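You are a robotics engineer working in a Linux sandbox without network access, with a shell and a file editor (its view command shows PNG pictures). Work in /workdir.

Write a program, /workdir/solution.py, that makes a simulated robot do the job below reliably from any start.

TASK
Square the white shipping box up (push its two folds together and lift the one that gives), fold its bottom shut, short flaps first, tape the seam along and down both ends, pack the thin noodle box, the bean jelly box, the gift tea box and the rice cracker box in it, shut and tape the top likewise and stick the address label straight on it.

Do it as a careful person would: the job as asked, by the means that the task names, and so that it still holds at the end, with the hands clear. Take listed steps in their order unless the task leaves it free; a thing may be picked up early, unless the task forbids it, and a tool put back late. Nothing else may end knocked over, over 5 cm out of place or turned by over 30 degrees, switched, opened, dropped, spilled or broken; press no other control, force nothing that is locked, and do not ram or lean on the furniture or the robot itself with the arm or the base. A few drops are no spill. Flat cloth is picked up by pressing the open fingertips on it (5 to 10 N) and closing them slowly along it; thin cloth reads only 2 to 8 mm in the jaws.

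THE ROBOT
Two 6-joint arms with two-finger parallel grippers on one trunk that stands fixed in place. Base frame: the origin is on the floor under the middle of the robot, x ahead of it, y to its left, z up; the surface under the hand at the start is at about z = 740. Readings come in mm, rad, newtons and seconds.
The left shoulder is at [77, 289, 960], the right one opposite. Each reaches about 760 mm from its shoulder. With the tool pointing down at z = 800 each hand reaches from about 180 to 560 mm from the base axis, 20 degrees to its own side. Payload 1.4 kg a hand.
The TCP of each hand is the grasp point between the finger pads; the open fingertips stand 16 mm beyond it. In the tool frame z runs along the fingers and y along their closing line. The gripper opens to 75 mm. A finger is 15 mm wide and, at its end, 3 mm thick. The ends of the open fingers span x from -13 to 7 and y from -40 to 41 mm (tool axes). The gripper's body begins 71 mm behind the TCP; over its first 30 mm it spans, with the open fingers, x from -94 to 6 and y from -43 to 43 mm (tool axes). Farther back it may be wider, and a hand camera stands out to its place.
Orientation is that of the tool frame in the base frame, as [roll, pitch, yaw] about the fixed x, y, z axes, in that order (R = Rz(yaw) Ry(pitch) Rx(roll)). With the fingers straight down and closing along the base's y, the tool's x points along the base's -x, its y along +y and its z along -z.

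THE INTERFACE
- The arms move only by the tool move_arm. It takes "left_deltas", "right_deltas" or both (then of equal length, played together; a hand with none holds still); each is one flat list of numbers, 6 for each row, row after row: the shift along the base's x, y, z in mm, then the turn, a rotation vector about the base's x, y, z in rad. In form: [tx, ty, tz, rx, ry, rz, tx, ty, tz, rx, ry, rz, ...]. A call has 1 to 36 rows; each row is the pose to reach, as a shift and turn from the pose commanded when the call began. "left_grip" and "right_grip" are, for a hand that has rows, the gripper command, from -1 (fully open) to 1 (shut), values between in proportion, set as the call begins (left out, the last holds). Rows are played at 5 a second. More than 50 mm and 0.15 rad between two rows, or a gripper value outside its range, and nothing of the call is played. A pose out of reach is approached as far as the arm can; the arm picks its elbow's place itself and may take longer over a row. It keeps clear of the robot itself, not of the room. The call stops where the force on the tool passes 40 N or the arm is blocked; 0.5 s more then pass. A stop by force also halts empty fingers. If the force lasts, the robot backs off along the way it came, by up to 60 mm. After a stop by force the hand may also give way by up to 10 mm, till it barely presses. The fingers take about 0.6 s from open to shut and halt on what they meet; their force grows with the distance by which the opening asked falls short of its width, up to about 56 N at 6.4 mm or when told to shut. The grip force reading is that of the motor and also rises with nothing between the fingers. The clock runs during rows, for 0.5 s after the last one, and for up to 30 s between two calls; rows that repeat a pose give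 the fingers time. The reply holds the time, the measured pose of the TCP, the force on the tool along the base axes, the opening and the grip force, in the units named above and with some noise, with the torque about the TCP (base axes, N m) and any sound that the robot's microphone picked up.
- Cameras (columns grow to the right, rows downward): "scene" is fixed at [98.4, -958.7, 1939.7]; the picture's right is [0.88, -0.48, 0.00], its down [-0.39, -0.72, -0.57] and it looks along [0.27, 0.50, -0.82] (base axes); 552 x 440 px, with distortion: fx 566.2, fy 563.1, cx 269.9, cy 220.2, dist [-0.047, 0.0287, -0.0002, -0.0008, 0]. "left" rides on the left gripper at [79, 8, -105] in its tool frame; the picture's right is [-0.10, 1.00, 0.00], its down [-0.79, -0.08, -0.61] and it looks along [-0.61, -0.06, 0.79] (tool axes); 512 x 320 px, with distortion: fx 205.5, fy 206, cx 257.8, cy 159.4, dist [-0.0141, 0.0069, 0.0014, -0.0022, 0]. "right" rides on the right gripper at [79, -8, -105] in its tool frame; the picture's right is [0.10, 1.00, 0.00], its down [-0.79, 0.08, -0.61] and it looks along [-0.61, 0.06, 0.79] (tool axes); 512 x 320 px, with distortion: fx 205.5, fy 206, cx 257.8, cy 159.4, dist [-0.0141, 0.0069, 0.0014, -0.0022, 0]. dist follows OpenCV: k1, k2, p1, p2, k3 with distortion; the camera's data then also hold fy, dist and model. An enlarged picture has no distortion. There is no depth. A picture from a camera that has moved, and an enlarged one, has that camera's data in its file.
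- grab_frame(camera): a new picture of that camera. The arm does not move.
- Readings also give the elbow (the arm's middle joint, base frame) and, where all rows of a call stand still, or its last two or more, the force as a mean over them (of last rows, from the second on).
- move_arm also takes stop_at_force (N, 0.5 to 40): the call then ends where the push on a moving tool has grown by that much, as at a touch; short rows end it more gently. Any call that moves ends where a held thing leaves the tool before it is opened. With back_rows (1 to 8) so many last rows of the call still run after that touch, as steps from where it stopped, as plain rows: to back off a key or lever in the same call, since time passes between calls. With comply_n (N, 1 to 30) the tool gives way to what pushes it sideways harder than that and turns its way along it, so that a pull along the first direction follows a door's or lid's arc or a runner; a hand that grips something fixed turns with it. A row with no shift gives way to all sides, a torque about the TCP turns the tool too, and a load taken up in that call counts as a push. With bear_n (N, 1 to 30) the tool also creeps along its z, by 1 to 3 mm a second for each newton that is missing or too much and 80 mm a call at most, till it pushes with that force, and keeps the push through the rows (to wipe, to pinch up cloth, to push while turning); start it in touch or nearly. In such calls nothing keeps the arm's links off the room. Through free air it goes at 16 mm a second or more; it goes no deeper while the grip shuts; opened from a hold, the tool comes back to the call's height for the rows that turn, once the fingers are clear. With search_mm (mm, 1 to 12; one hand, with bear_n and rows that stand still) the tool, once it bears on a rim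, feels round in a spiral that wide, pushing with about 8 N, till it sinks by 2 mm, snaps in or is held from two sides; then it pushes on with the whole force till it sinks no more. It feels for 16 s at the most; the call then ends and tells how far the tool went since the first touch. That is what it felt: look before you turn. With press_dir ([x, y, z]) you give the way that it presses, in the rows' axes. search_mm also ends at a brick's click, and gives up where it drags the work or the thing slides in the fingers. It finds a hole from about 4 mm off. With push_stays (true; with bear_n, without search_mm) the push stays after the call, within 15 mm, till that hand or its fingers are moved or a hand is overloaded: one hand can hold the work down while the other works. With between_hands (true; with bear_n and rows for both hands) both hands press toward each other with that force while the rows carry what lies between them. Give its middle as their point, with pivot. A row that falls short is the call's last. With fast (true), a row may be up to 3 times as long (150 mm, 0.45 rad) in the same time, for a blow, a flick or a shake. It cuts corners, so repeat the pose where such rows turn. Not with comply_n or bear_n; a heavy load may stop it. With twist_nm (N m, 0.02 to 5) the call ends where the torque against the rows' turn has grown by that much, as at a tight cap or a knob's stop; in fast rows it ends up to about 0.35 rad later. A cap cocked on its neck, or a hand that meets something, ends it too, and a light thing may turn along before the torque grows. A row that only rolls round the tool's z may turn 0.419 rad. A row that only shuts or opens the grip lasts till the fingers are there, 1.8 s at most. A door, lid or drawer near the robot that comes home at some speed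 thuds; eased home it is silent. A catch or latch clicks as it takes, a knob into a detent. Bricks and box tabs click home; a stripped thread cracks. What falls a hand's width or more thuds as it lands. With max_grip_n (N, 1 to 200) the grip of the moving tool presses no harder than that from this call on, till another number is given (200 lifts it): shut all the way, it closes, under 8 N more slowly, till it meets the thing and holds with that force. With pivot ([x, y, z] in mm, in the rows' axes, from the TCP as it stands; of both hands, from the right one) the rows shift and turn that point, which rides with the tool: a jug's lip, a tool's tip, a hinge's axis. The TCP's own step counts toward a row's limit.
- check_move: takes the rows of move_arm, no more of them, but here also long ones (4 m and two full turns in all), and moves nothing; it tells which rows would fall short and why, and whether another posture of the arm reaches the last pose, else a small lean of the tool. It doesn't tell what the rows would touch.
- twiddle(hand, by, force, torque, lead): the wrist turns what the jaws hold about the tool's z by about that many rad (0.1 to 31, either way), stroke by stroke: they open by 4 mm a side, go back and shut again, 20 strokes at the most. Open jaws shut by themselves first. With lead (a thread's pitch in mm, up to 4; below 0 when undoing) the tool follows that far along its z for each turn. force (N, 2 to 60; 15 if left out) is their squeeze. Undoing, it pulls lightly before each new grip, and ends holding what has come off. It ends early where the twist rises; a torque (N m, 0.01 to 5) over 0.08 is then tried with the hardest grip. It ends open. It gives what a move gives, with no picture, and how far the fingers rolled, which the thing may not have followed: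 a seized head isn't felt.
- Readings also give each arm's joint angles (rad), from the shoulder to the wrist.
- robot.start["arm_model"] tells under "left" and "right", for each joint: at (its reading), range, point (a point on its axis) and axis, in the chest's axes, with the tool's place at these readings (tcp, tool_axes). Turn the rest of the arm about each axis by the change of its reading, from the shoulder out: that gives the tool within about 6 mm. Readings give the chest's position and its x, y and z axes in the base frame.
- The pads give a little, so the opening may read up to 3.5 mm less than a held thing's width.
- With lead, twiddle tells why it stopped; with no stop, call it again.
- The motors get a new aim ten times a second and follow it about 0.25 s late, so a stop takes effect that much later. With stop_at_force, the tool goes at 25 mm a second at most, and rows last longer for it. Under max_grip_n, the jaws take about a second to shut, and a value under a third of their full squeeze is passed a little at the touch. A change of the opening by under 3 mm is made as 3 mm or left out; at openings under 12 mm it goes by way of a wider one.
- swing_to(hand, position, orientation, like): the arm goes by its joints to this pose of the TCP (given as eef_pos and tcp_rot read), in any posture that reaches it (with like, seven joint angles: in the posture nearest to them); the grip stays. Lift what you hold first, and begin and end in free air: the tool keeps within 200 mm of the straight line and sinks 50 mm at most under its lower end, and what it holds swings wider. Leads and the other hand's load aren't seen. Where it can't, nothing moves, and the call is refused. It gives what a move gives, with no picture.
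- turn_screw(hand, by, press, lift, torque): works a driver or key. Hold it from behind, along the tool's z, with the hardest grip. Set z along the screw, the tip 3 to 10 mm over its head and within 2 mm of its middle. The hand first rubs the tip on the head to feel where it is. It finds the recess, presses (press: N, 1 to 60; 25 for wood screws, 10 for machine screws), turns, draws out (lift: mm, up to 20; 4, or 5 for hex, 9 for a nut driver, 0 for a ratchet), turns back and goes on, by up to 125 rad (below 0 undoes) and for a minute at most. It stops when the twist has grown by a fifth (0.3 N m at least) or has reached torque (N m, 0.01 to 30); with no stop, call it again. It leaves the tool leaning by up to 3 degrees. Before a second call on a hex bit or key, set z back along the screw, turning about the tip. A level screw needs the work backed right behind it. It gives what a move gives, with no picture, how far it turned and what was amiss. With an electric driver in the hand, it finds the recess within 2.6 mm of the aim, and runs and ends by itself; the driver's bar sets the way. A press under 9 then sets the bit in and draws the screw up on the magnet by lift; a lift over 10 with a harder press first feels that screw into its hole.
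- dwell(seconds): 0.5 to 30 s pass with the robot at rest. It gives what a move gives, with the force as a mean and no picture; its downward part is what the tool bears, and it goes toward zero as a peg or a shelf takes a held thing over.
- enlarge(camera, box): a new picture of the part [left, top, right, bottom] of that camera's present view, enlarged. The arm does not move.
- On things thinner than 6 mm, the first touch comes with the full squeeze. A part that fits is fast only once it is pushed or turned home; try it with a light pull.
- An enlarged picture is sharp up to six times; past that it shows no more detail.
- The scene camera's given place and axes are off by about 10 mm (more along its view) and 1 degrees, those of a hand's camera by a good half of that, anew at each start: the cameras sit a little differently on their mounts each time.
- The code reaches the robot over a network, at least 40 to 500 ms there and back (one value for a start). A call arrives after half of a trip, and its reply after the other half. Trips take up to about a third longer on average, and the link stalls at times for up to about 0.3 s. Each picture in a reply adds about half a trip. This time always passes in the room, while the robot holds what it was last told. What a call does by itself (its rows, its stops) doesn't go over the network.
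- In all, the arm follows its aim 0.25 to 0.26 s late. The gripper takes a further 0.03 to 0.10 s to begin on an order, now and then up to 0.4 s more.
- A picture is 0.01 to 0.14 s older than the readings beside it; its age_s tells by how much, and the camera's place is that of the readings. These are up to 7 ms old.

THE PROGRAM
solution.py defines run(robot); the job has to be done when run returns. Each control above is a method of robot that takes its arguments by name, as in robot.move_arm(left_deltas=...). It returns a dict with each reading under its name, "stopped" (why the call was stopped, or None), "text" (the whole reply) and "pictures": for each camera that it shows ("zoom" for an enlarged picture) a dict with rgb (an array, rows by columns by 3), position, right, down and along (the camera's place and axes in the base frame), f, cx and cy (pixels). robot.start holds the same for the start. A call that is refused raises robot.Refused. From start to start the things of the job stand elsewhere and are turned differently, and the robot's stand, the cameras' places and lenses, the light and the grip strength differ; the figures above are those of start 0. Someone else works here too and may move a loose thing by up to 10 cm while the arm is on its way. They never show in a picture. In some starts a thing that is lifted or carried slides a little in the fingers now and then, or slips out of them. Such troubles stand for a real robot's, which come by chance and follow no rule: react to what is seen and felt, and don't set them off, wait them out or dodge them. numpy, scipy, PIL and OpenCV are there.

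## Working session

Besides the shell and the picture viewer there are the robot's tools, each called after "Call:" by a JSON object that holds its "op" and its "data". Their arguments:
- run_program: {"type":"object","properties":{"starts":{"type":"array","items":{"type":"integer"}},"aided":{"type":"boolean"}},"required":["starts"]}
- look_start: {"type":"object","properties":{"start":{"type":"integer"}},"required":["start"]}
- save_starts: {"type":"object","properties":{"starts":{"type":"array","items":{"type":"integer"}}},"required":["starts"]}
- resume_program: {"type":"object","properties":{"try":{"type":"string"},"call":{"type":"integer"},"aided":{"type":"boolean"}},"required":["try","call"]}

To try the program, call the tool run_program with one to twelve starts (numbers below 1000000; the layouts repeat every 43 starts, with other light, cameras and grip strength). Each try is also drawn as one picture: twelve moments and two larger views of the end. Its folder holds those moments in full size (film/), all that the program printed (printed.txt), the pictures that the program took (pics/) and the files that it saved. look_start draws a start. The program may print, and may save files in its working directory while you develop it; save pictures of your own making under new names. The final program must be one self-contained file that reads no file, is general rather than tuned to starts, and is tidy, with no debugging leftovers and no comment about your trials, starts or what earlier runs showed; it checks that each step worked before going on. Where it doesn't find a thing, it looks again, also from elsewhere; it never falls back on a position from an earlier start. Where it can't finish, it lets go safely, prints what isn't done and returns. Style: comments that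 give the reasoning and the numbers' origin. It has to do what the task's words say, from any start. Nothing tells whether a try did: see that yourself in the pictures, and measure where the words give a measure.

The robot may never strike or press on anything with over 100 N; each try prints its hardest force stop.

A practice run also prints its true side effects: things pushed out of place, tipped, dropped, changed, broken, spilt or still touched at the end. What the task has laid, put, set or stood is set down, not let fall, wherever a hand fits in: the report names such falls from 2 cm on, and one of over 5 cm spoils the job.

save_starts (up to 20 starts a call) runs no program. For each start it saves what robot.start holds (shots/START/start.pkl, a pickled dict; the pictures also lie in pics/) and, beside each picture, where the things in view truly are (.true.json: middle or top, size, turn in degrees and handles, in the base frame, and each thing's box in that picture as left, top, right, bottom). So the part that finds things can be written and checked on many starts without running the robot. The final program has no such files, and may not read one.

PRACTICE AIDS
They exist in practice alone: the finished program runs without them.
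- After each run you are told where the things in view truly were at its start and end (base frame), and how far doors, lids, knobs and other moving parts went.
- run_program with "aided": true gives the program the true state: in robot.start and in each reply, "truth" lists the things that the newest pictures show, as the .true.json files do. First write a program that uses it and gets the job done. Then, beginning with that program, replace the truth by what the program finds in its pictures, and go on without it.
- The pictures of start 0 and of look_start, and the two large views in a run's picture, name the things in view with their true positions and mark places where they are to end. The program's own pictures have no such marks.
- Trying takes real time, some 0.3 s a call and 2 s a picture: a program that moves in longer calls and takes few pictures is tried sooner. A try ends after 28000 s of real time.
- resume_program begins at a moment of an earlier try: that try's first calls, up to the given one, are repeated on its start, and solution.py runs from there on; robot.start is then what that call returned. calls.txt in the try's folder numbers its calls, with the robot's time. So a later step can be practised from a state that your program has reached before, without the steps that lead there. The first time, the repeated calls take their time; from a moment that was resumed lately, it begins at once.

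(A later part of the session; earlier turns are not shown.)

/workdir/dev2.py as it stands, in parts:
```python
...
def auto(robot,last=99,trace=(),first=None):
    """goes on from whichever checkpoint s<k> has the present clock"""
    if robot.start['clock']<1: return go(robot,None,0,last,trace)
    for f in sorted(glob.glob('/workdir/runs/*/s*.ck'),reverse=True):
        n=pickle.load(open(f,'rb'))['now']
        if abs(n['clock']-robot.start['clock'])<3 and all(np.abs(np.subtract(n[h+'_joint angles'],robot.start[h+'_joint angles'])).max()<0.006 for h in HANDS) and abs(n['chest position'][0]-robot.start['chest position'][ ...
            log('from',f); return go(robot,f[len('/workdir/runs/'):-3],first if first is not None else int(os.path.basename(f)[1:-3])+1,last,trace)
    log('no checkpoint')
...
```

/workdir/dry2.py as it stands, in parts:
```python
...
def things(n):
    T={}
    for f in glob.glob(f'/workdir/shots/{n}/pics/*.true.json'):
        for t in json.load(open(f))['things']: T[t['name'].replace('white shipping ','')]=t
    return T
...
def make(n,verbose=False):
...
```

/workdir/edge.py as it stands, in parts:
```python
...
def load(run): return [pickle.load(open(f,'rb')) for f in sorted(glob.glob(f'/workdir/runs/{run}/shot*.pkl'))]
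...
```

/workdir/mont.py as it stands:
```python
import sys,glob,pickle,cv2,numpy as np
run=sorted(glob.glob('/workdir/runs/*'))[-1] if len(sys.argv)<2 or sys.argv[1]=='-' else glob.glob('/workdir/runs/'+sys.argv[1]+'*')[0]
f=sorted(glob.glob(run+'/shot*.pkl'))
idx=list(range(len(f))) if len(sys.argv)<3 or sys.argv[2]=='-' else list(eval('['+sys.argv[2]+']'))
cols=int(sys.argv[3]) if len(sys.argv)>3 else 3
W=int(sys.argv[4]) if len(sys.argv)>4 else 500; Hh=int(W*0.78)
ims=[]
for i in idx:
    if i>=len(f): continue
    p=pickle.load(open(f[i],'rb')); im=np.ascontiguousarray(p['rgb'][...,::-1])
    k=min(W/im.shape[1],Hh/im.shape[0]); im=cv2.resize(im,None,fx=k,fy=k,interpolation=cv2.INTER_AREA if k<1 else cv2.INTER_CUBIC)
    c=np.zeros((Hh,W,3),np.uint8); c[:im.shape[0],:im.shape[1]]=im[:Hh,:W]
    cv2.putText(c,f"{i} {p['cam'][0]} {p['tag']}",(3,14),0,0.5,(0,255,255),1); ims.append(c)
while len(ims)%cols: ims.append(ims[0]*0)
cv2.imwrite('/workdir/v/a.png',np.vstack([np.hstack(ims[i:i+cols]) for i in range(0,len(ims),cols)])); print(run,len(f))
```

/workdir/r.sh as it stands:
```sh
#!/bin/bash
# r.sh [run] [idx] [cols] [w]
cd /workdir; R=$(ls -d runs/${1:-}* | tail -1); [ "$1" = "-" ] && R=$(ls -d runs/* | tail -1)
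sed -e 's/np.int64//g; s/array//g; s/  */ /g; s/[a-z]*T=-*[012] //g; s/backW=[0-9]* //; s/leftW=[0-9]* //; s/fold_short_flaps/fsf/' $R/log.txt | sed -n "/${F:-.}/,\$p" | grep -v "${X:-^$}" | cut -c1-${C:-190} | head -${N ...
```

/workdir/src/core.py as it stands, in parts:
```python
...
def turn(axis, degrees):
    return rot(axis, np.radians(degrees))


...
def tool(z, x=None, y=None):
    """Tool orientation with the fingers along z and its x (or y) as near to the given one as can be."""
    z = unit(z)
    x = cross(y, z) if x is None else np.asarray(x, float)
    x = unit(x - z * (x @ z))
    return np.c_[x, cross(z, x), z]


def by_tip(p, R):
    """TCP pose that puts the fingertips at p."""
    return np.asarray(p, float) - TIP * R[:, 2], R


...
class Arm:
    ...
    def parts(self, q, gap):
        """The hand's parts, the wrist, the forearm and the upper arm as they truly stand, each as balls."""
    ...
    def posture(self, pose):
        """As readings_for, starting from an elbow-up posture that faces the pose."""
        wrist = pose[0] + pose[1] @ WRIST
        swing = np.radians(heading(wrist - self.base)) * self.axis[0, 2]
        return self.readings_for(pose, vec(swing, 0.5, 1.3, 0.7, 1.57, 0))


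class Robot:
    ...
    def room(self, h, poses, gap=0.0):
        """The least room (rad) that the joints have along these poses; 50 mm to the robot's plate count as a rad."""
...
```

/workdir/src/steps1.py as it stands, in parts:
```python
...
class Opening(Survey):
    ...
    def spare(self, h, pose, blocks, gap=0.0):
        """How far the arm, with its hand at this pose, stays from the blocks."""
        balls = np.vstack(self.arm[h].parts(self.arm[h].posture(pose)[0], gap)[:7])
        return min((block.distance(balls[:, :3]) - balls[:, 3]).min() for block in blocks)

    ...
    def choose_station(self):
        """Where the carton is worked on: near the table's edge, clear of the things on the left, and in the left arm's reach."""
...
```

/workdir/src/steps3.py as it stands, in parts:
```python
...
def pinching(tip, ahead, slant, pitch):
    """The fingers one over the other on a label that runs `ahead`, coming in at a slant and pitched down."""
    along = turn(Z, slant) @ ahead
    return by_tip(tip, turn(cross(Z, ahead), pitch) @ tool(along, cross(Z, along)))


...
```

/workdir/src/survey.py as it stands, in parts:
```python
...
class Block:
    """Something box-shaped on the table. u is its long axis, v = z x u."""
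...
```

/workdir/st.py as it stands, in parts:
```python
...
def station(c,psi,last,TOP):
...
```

View /workdir/v/a.png

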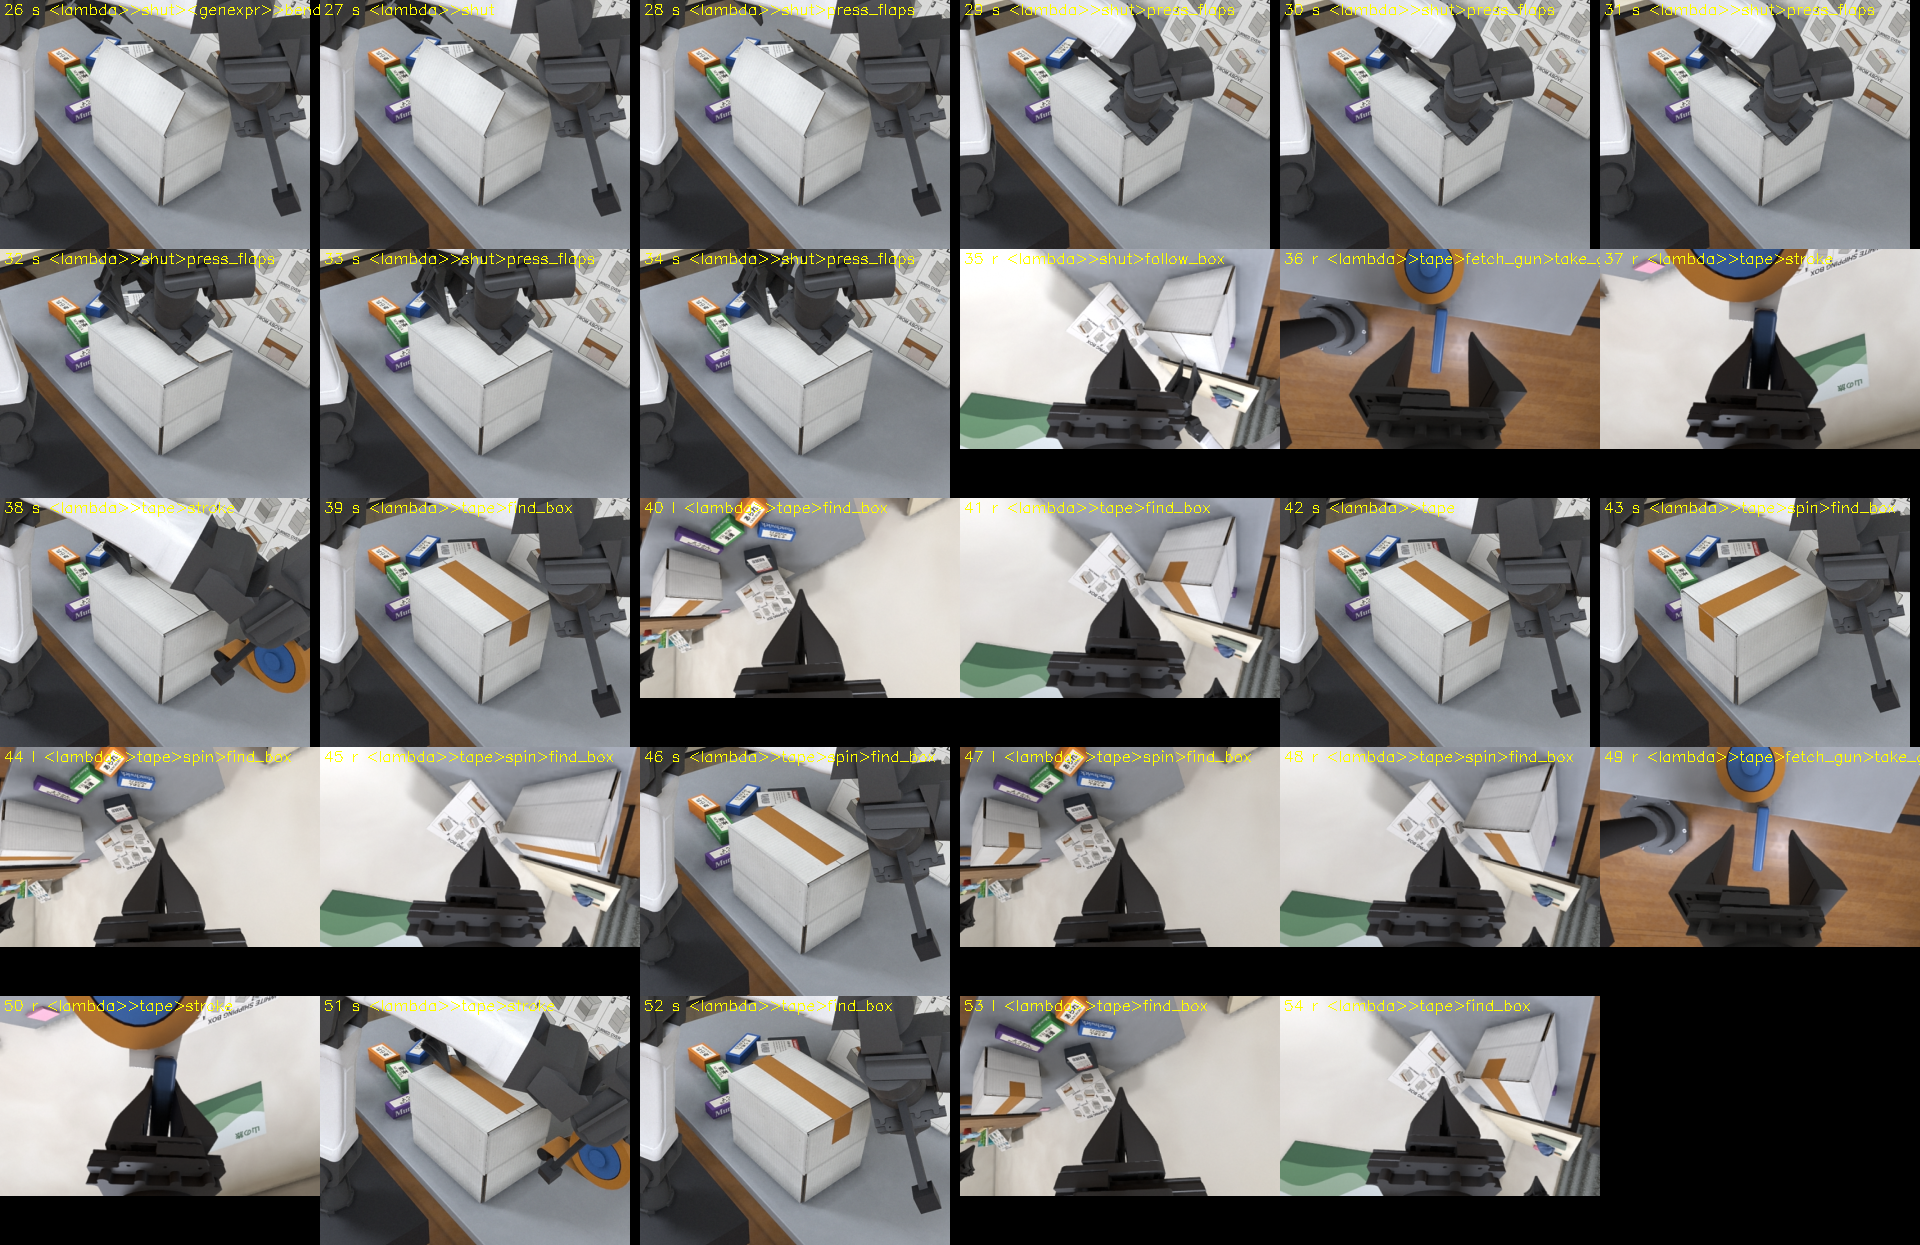

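```bash
cd /workdir
cat > solution.py <<'E'
import sys; sys.path.insert(0,'/workdir')
from dev2 import *
def run(robot): auto(robot,11,())
E
```

```text
(no output)
```

Call:
{"op": "resume_program", "data": {"try": "070_start9", "call": 285, "aided": true}}

```text
start 9: the program ran to its end; ended at 1295 s after 358 calls; force stops 0; side effects: gift label is still touched; picture: runs/071_start9/film.png
truly, at the start (base frame, mm): thin noodle box middle [551.0, 170.0, 754.0], turned -151.0 degrees; white shipping box inside top [370.0, -297.0, 828.0], turned -59.0 degrees; bean jelly box middle [376.0, -35.0, 755.0], turned -1.0 degrees; gift tea box middle [414.0, 69.0, 760.0], turned -98.0 degrees; rice cracker box middle [425.0, 187.0, 760.0], turned 93.0 degrees; address label middle [575.0, 29.0, 815.0], turned -121.0 degrees; white shipping box left bottom flap middle [313.0, -291.0, 749.0], turned to 0.0 degrees (shut 90.0, open 0.0); white shipping box left wall middle [391.0, -244.0, 749.0], turned to 2.0 degrees (shut 90.0, open 0.0); white shipping box front bottom flap middle [328.0, -323.0, 742.0], turned to 0.0 degrees (shut 90.0, open 0.0); white shipping box left top flap middle [468.0, -198.0, 749.0], turned to 0.0 degrees (shut 90.0, open 0.0); white shipping box front top flap middle [489.0, -226.0, 742.0], turned to 0.0 degrees (shut 90.0, open 0.0); white shipping box back bottom flap middle [415.0, -469.0, 752.0], turned to 0.0 degrees (shut 90.0, open 0.0); white shipping box back wall middle [496.0, -420.0, 752.0], turned to 178.0 degrees (shut 90.0, open 0.0); white shipping box right bottom flap middle [437.0, -497.0, 745.0], turned to -0.0 degrees (shut 90.0, open 0.0); white shipping box back top flap middle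 [576.0, -372.0, 752.0], turned to 0.0 degrees (shut 90.0, open 0.0); label feeder middle [597.0, 16.0, 777.0], turned -121.0 degrees
truly, at the end (base frame, mm): white shipping box middle [403.0, -351.0, 792.0], turned -175.0 degrees; address label middle [389.0, -219.0, 845.0], turned -85.0 degrees; white shipping box back top flap middle [391.0, -221.0, 843.0], turned to 90.2 degrees (shut 90.0, open 0.0); white shipping box right top flap middle [317.0, -271.0, 839.0], turned to 89.9 degrees (shut 90.0, open 0.0); white shipping box front top flap middle [399.0, -308.0, 843.0], turned to 90.2 degrees (shut 90.0, open 0.0); white shipping box back wall middle [388.0, -178.0, 792.0], turned to 90.1 degrees (shut 90.0, open 0.0); white shipping box right wall middle [274.0, -275.0, 792.0], turned to 89.9 degrees (shut 90.0, open 0.0); white shipping box back bottom flap middle [391.0, -221.0, 742.0], turned to 90.0 degrees (shut 90.0, open 0.0); white shipping box left wall middle [517.0, -254.0, 792.0], turned to 89.9 degrees (shut 90.0, open 0.0); label feeder middle [597.0, 16.0, 777.0], turned -121.0 degrees; box leaflet middle [819.0, -226.0, 873.0], turned -90.0 degrees
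truly, parts that move: white shipping box left bottom flap turns from 90 (shut) to 0 (open) degrees: 0 at the start, 0 to 97.6 on the way, 89.7 at the end; white shipping box left wall turns from 90 (shut) to 0 (open) degrees: 2 at the start, 2 to 90 on the way, 89.9 at the end; white shipping box front bottom flap turns from 90 (shut) to 0 (open) degrees: 0 at the start, 0 to 90.3 on the way, 90 at the end; white shipping box left top flap turns from 90 (shut) to 0 (open) degrees: 0 at the start, 0 to 102.8 on the way, 90 at the end; white shipping box front top flap turns from 90 (shut) to 0 (open) degrees: 0 at the start, -0.4 to 90.3 on the way, 90.2 at the end; white shipping box back bottom flap turns from 90 (shut) to 0 (open) degrees: 0 at the start, 0 to 90.3 on the way, 90 at the end; white shipping box back wall turns from 90 (shut) to 0 (open) degrees: 178 at the start, 90 to 178 on the way, 90.1 at the end; white shipping box right bottom flap turns from 90 (shut) to 0 (open) degrees: -0 at the start, -0.5 to 105.7 on the way, 89.7 at the end
```

```bash
cd /workdir && X='ang ' N=130 C=170 ./r.sh 071 - 8 240 | tail -120
```

```text
from /workdir/runs/070_start9/s5.ck
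== 6 turning the box over
[292 596s] pinch
 true box [ 401.5 -264.5 876. ] 92.6
[294 601s] top
 true box [ 437. -262.5 871.5] 90.0
[299 611s] box
[302 611s] find the carton (([ 392.6, -263.6, -89.8, 0. ]), 155, 292, 46)
[308 626s] pinch
 true box [ 438. -262.5 829.5] 90.5
[310 630s] top
 true box [ 397. -263. 798.5] 89.5
[315 640s] box
[318 640s] find the carton (([ 398.3, -262.7, -90.4, 0. ]), 161, 292, 58)
## checkpoint s6 call 318 t 639.5
== 7 packing
[318 640s] box
[321 640s] find the carton (([ 398.2, -262.5, -90.3, 0. ]), 162, 292, 57)
[333 665s] hand_on thin noodle box (1, np.float64(12.0), np.float64(-0.0), np.float64(0.0)) [320. 85. 75.]
[336 672s] find the thin noodle box (([547.7, 171.8, 29.2, 0. ]), 56, 56, 39)
[341 681s] gripped thin noodle box 47.5 48.0
[353 702s] put_in thin noodle box (1, np.float64(0.0), np.float64(-0.0), np.float64(0.0))
[356 708s] find the thin noodle box (([319.1, 87.7, 74.8, 0. ]), 56, 56, 39)
[363 720s] gripped thin noodle box 47.5 48.0
[377 741s] packed thin noodle box
 true [([434, -258, 761], -91, 0), ([376, -35, 755], -1, 0), ([414, 69, 760], -98, 0), ([425, 187, 760], 93, 0)]
[380 745s] put_in bean jelly box (1, np.float64(0.0), np.float64(0.0), np.float64(0.0))
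[383 751s] find the bean jelly box (([374.7, -34. , -0.4, 0. ]), 46, 50, 31)
[388 760s] gripped bean jelly box 39.5 40.0
[401 781s] packed bean jelly box
 true [([434, -258, 761], -91, 0), ([365, -265, 762], -90, 0), ([414, 69, 760], -98, 0), ([425, 187, 760], 93, 0)]
[404 787s] hand_on gift tea box (-1, np.float64(0.0), np.float64(-0.0), np.float64(0.0)) [ 380. -15. -180.]
[407 792s] find the gift tea box (([413.9, 69.8, 82.7, 0. ]), 45, 46, 31)
[413 801s] gripped gift tea box 51.5 52.0
[422 819s] put_in gift tea box (-1, np.float64(0.0), np.float64(-0.0), np.float64(0.0))
[425 825s] find the gift tea box (([ 379.7, -14.4, -180.4, 0. ]), 46, 46, 32)
[430 833s] gripped gift tea box 51.5 52.0
[445 856s] packed gift tea box
 true [([434, -258, 761], -91, 0), ([365, -265, 762], -90, 0), ([429, -265, 795], -90, 0), ([425, 187, 760], 93, 0)]
[448 862s] hand_on rice cracker box (-1, np.float64(0.0), np.float64(-0.0), np.float64(0.0)) [ 380. -15. -180.]
[451 866s] find the rice cracker box (([423.6, 187.1, 93. , 0. ]), 46, 46, 32)
[458 877s] gripped rice cracker box 52.0 54.0
[468 895s] put_in rice cracker box (-1, np.float64(0.0), np.float64(-0.0), np.float64(0.0))
[471 901s] find the rice cracker box (([ 379. , -12.9, -180. , 0. ]), 44, 46, 30)
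[478 912s] gripped rice cracker box 52.0 54.0
[491 932s] packed rice cracker box
 true [([434, -258, 761], -91, 0), ([365, -265, 762], -90, 0), ([435, -266, 795], -91, 0), ([367, -261, 797], -90, 0)]
## checkpoint s7 call 494 t 935.7
== 8 folding the top shut
[494 936s] box
[497 936s] find the carton (([ 399.9, -262.4, -89.8, 0. ]), 179, 292, 63)
[506 956s] bridge 4.5 [-17.1 1.3 -21.8]
[510 962s] long flap -1 2.5 [-0.2 1.6 3.4]
[520 984s] long flap 1 2.8 [-0.8 -0.5 3.9]
[525 995s] tent
[535 1022s] pressed [-4.1 69.1 -4.8]
[536 1022s] follow [ 399.9 -262.4 -89.8] [ 400.9 -264. -89.8] 80 122
## checkpoint s8 call 536 t 1022.4
== 9 taping the top
[538 1030s] find the tape gun (([ 298.4, -720.5, 3.3, 0. ]), 34, 49, 19)
[544 1045s] gun up
 true gun ([402, -564, 919], 89, 90) expected [ 400. -561.8 919.7] gap 21.8
 ~ heard: rip, snap, rip, rip, rip call 550
 ~ heard: rip, rip call 551
 ~ heard: rip, rip, rip call 554
 ~ heard: snap call 556
[564 1105s] box
[567 1105s] find the carton (([ 400.6, -262.7, -89.7, 0. ]), 175, 256, 84)
[567 1105s] strip
## checkpoint strip105 call 568 t 1105.4
[571 1124s] box
[574 1124s] find the carton (([ 391.5, -265.7, 4.9, 0. ]), 154, 205, 88)
[577 1141s] box
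[580 1141s] find the carton (([ 382.8, -267.9, -83.7, 0. ]), 159, 256, 73)
## checkpoint spun105 call 580 t 1141.4
[582 1150s] find the tape gun (([ 297.8, -719.7, 3.3, 0. ]), 33, 49, 18)
[592 1174s] gun up
 true gun ([414, -566, 917], 96, 90) expected [ 414.6 -564.8 919. ] gap 21.8
 ~ heard: rip, snap, rip, rip call 598
 ~ heard: rip, rip, rip call 599
 ~ heard: rip call 602
 ~ heard: snap call 604
[612 1231s] box
[615 1231s] find the carton (([ 382.3, -266.4, -83.4, 0. ]), 155, 256, 69)
## checkpoint s9 call 615 t 1230.7
== 10 sticking the label on
[618 1249s] box
 true box [ 396. -265. 792.] -174.8
[621 1249s] find the carton (([ 394.9, -265.8, 5.5, 0. ]), 148, 216, 79)
[623 1254s] find the label (([572.7, 25.4, -31. , 0. ]), 26, 40, 14)
[623 1254s] label [572.7 25.4 -31. ] -25 0.93
[630 1269s] label off
 true label ([520, 62, 864], -121, 30)
FAILED sticking the label on Trouble('left hand out of reach, approached as far as the arm can: row 10 (row 10: the arm would meet the other arm; short by 4.0 mm and 0.0 
[641 1294s] end
/workdir/runs/071_start9 67
```

```bash
cd /workdir && tail -12 runs/071_start9/moves.txt | cut -c1-220; grep -a FAILED runs/071_start9/log.txt | cut -c1-500; python3 mont.py 071_start9 $(seq -s, 37 66) 6 320
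```

```text
628 1263.8 stick_label:193 l tip=[536.7  45.9 820.5] d=[0.7 0.  6.4] F=[-2.3  0.8 -0.2] g=0.2 
629 1265.6 stick_label:194 l tip=[527.9  52.  828.2] d=[-0.3 -1.1 -0. ] F=[ 0.8 -1.1 -3.1] g=0.2 
630 1268.9 stick_label:195 l tip=[487.7  77.3 886.2] d=[ 0.5  0.1 -0.2] F=[ 0.9 -1.5 -2.2] g=0.2 
633 1272.9 stick_label:197 l tip=[ 366.2 -225.5  919.8] d=[-3.2  0.3  3. ] F=[ 1.3 -6.1 -0.8] g=0.2 
634 1273.9 stick_label:198 l tip=[ 368.3 -226.8  915. ] d=[-2.9 -0.4  1.4] F=[-2.   9.  -0.6] g=0.2 
635 1274.8 stick_label:198 l tip=[ 370.2 -226.   914.3] d=[-2.2 -0.6 -0.4] F=[-0.5 -1.4 -0.9] g=0.2 
636 1275.8 stick_label:198 l tip=[ 369.1 -225.7  914.1] d=[-2.4 -0.4 -3.9] F=[ 1.4 -9.4 -1.6] g=0.2 
637 1279.2 stick_label:200 l tip=[ 351.1 -228.9  860.4] d=[ 1.3 -0.8  4.4] F=[0.6 0.  0.1] g=0.2 
638 1282.1 stick_label:203 r tip=[ 434.5 -220.9  916.9] d=[-1.2 -2.   2.4] F=[-5.3 -0.6 -1.6] g=48.2 
639 1289.3 stick_label:204 r tip=[ 391.3 -225.   846.4] d=[ 4.8  0.8 13.6] F=[-0.2 -0.7  6. ] g=48.2 
640 1290.9 stick_label:205 l tip=[ 351.  -227.9  856.4] d=[ 1.1  0.  -0.5] F=[ 0.9 -1.2  0.5] g=10.2 
641 1293.7 stick_label:207 l tip=[ 315.6 -214.1  873.2] d=[ 3.9 -1.7 -6.1] F=[ 0.4 -2.4 -1.4] g=10.2 
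FAILED sticking the label on Trouble('left hand out of reach, approached as far as the arm can: row 10 (row 10: the arm would meet the other arm; short by 4.0 mm and 0.0 rad)') stick_label:207 move:336 play:287
/workdir/runs/071_start9 67
```

View /workdir/v/a.png

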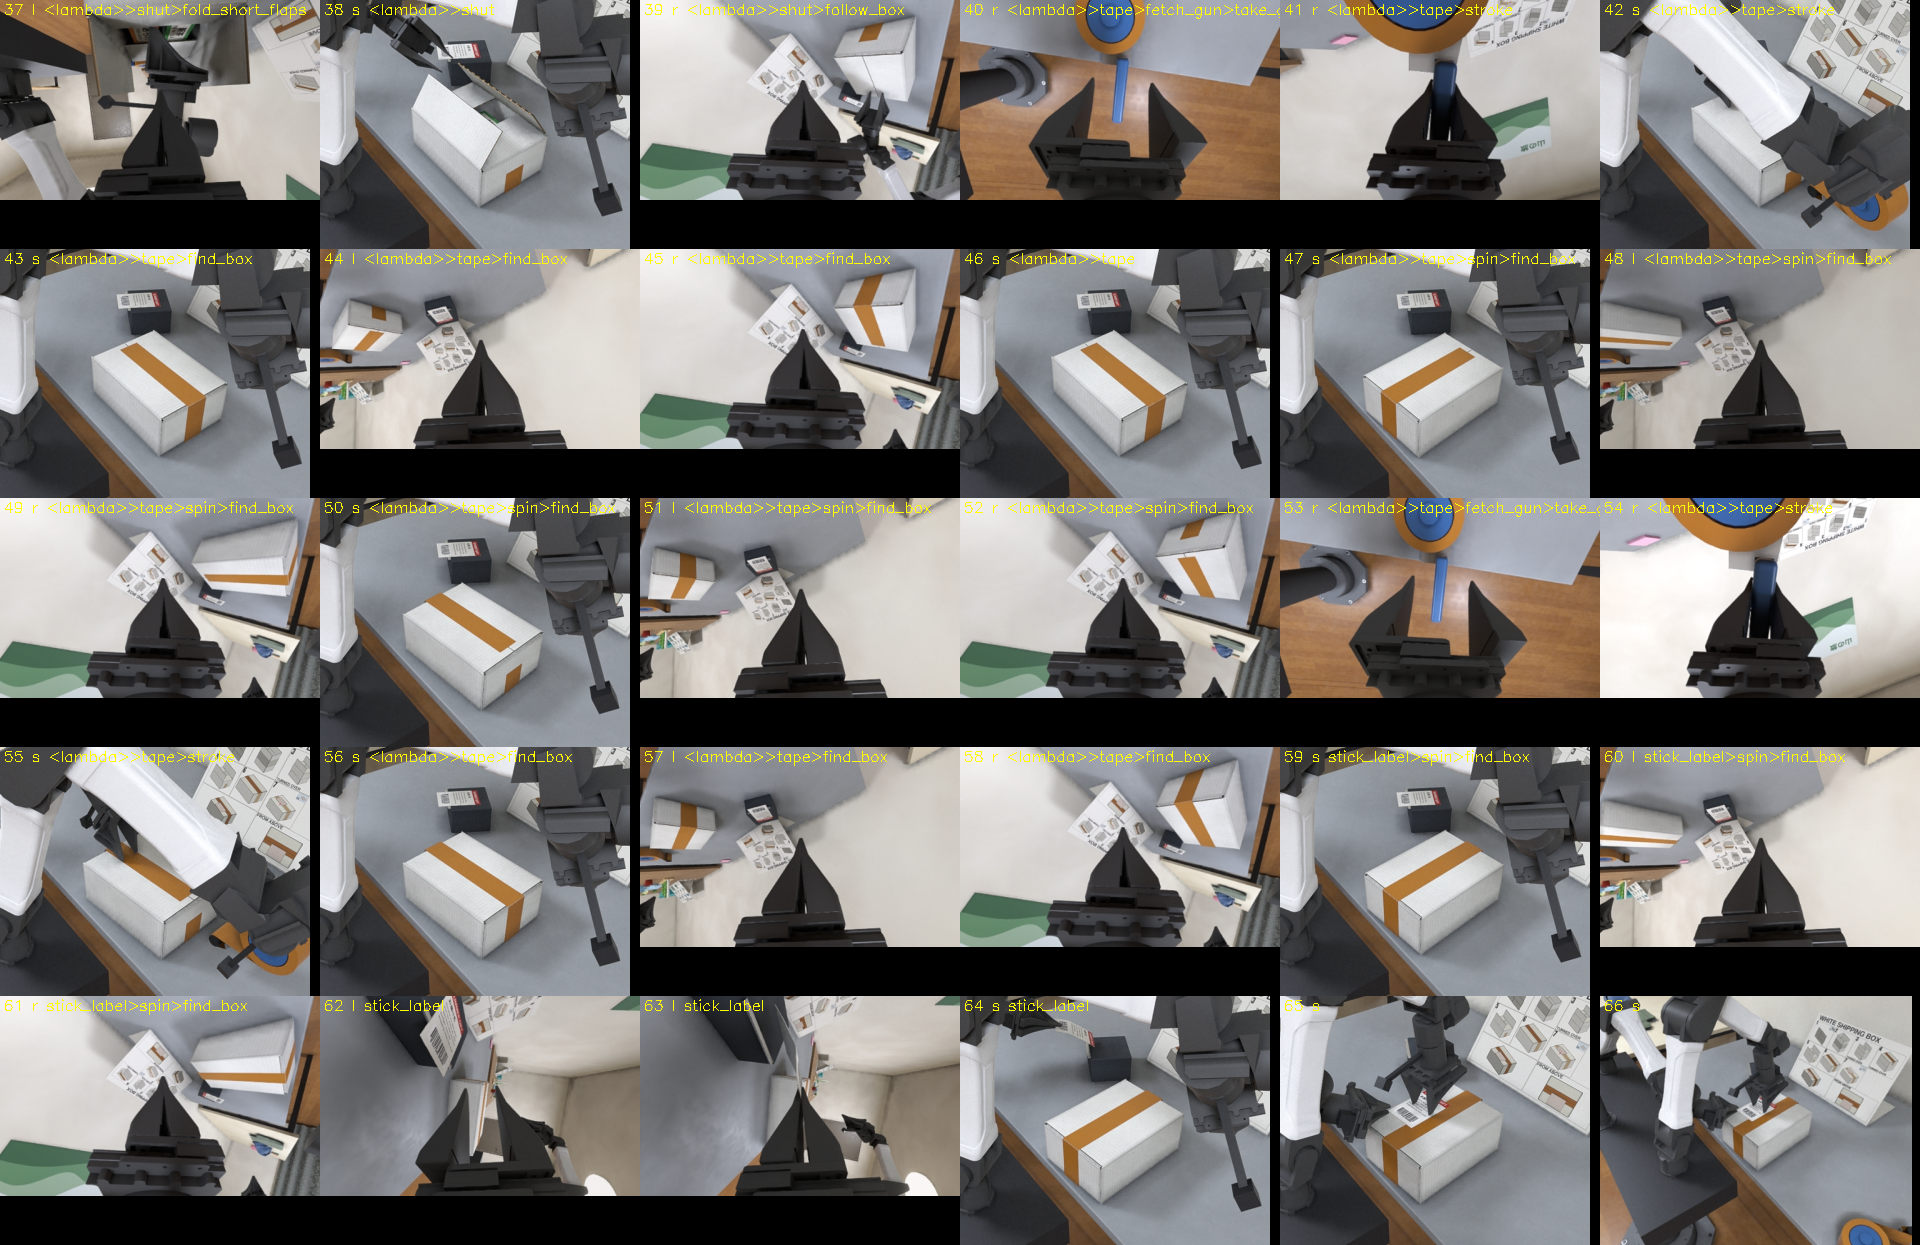

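```bash
cd /workdir
ls -l --time-style=full-iso runs/071_start9/shot000.pkl runs/071_start9/shot066.pkl | cut -c30-; python3 - <<'E'
from dev2 import *
s=pickle.load(open('runs/071_start9/s9.ck','rb')); p=pickle.load(open('runs/071_start9/shot066.pkl','rb'))['state']
P={h:s['arm'][h].parts(np.array(p[h+'_joint angles'])[Arm.JOINTS],10) for h in HANDS}
N='f f palm motor stalk wrist fore upper'.split()
out=[]
for i,A in enumerate(P['left']):
  for j,B in enumerate(P['right']):
    out.append((round((np.linalg.norm(A[:,None,:3]-B[:,:3],axis=2)-A[:,3:]-B[:,3]).min()),N[i],N[j]))
print(sorted(out)[:8]); print(P['left'][5][[0,-1]],P['left'][4][-1],P['right'][7][[0,-1]], p['right_elbow'])
E
```

```text
65 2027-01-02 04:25:08.286969346 +0000 runs/071_start9/shot000.pkl
19 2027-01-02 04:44:31.447170513 +0000 runs/071_start9/shot066.pkl
[(15, 'wrist', 'upper'), (24, 'f', 'stalk'), (26, 'palm', 'stalk'), (49, 'motor', 'upper'), (50, 'motor', 'stalk'), (57, 'f', 'stalk'), (58, 'f', 'f'), (64, 'f', 'f')]
[[ 149.  -208.3  970.2   32. ]
 [ 135.9 -136.1  997.4   35. ]] [224.1 -88.5 910.7  17. ] [[ 162.3 -275.  1208.5   42. ]
 [  78.2 -294.8  959.    42. ]] [166.0, -277.1, 1209.0]
```

```bash
cd /workdir && python3 - <<'E'
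from dry2 import *
for n in range(20):
    T=things(n); t=T['address label']; b=make(n); b.choose_station()
    print(n,np.round(b.label),b.station,b.edge)
E
```

```text
0 [597. -10.  23.] [ 400. -255.  -90.] 252
1 [575. 150.   0.] [ 400. -235.  -90.] 237.03112370523877
2 [554.   1.  14.] [ 400. -235.  -90.] 170.04756943635502
3 [529.  90. -20.] [ 400. -235.  -90.] 193.69749498789994
4 [675. -54.  16.] [ 406. -265.  -90.] 291
5 [641.  10. -26.] [ 400. -255.  -90.] 262.37326779743825
6 [593. 104.  -6.] [ 400. -235.  -90.] 256.8011700034689
7 [617. -22.   0.] [ 400. -275.  -90.] 270
8 [562.  60. -17.] [ 400. -275.  -90.] 201.16327791570438
9 [575.  29. -31.] [ 400. -265.  -90.] 258
10 [513.  51.  -7.] [ 400. -245.  -90.] 143.85451968153188
11 [513.  44.  12.] [ 400. -265.  -90.] 153
12 [497.  94.  13.] [ 400. -235.  -90.] 221.30101507571666
13 [527.  42.  13.] [ 400. -255.  -90.] 144.0724858869467
14 [678. -18.  27.] [ 415. -265.  -90.] 300
15 [632.  54.  24.] [ 400. -235.  -90.] 172.69616695944543
16 [651. 160. -19.] [ 415. -235.  -90.] 300
17 [575.  50.   0.] [ 400. -235.  -90.] 278.0
18 [561. 116.   0.] [ 400. -235.  -90.] 203.61004022234243
19 [607.  39.   3.] [ 400. -235.  -90.] 276.86809593795977
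```

```bash
cd /workdir && cat > /tmp/lab.py <<'E'
import sys; sys.path.insert(0,'/workdir')
from dry2 import *
for n in (10,12,1,9,14,16,3,11,4):
    b=make(n); b.choose_station(); box=Block((*(b.station[:2]+[-5,0]),0),SHUT.size)
    ahead=turn(Z,b.label[2])@X
    for pitch in (15,25):
        row=[]
        for slant in range(-75,-19,10):
            f=lambda back,up=0:pinching(vec(*b.label[:2],TABLE+75+up+(back-42)/5)-back*ahead,ahead,slant,pitch)
            taking=[f(80,40),f(72),f(42)]
            laying=lambda along,up:pinching(box.at(along,42,up),box.u,slant,25)
            l=laying(-41,12); l2=(l[0]-30*l[1][:,2],l[1])
            A=np.vstack(b.arm['left'].parts(b.arm['left'].posture(l2)[0],10)[2:]); d=(*by_tip(box.at(5,42,0),tool(0.2*box.u-Z,-box.u)),)
            B=np.vstack(b.arm['right'].parts(b.arm['right'].posture(d)[0],48)[2:])
            row.append(f"{slant}:{b.room('left',taking,30):.2f}/{b.room('left',[laying(-22,72),l]):.2f}/{min(b.spare('left',p,[box],30) for p in taking):.0f}/{(np.linalg.norm(A[:,None,:3]-B[:,:3],axis=2)-A[:,3:]-B[:,3]).min():.0f}")
        print(n,pitch,*row)
E
python3 /tmp/lab.py
```

```text
10 15 -75:-0.03/0.26/212/77 -65:-0.10/0.12/211/61 -55:-0.16/0.12/210/47 -45:-0.18/0.14/205/36 -35:-0.16/0.17/186/27 -25:-0.08/0.14/167/21
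10 25 -75:0.20/0.26/211/77 -65:0.16/0.12/211/61 -55:0.14/0.12/210/47 -45:0.15/0.14/205/36 -35:0.20/0.17/186/27 -25:0.29/0.14/167/21
12 15 -75:-0.31/0.24/220/77 -65:-0.31/0.10/215/61 -55:-0.31/0.12/195/47 -45:-0.29/0.14/176/36 -35:-0.22/0.17/158/27 -25:-0.16/0.14/142/21
12 25 -75:-0.29/0.24/219/77 -65:-0.23/0.10/216/61 -55:-0.13/0.12/197/47 -45:-0.00/0.14/178/36 -35:-0.01/0.17/160/27 -25:0.09/0.14/144/21
1 15 -75:0.18/0.24/296/77 -65:0.09/0.10/295/61 -55:-0.00/0.12/294/47 -45:-0.06/0.14/276/36 -35:-0.07/0.17/257/27 -25:-0.04/0.14/239/21
1 25 -75:0.19/0.24/296/77 -65:0.39/0.10/295/61 -55:0.31/0.12/294/47 -45:0.28/0.14/276/36 -35:0.28/0.17/257/27 -25:0.33/0.14/239/21
9 15 -75:-0.24/0.32/226/77 -65:-0.59/0.15/228/61 -55:0.04/0.12/226/47 -45:0.28/0.14/225/36 -35:0.33/0.17/224/27 -25:0.22/0.14/223/21
9 25 -75:-0.26/0.32/225/77 -65:-0.52/0.15/228/61 -55:-0.11/0.12/225/47 -45:0.17/0.14/224/36 -35:0.30/0.17/223/27 -25:0.38/0.14/220/21
14 15 -75:0.34/0.34/105/77 -65:0.41/0.28/86/61 -55:0.50/0.12/68/47 -45:0.63/0.39/51/36 -35:0.78/0.27/36/27 -25:0.69/0.25/24/21
14 25 -75:0.43/0.34/108/77 -65:0.54/0.28/89/61 -55:0.67/0.12/71/47 -45:0.84/0.39/54/36 -35:0.90/0.27/39/27 -25:0.64/0.25/24/21
16 15 -75:-0.26/0.26/329/77 -65:-0.56/0.27/323/61 -55:-0.07/0.12/327/47 -45:0.23/0.39/326/36 -35:0.34/0.27/315/27 -25:0.33/0.25/295/21
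16 25 -75:-0.29/0.26/328/77 -65:-0.69/0.27/325/61 -55:-0.22/0.12/327/47 -45:0.11/0.39/326/36 -35:0.26/0.27/313/27 -25:0.35/0.25/293/21
3 15 -75:-0.36/0.24/250/77 -65:-0.14/0.10/249/61 -55:0.27/0.12/248/47 -45:0.09/0.14/248/36 -35:-0.04/0.17/247/27 -25:-0.11/0.14/228/21
3 25 -75:-0.51/0.24/249/77 -65:-0.28/0.10/248/61 -55:0.17/0.12/247/47 -45:0.33/0.14/247/36 -35:0.38/0.17/246/27 -25:0.31/0.14/226/21
11 15 -75:-0.29/0.32/201/77 -65:-0.27/0.15/198/61 -55:-0.20/0.12/178/47 -45:-0.10/0.14/159/36 -35:0.04/0.17/142/27 -25:0.09/0.14/125/21
11 25 -75:-0.16/0.32/201/77 -65:-0.08/0.15/200/61 -55:0.03/0.12/180/47 -45:0.17/0.14/161/36 -35:0.35/0.17/143/27 -25:0.46/0.14/127/21
4 15 -75:0.39/0.32/106/77 -65:0.43/0.25/87/61 -55:0.49/0.12/67/47 -45:0.58/0.25/49/36 -35:0.71/0.17/32/27 -25:0.76/0.23/17/21
4 25 -75:0.49/0.32/108/77 -65:0.56/0.25/88/61 -55:0.67/0.12/69/47 -45:0.80/0.25/50/36 -35:0.87/0.17/33/27 -25:0.76/0.23/18/21
```

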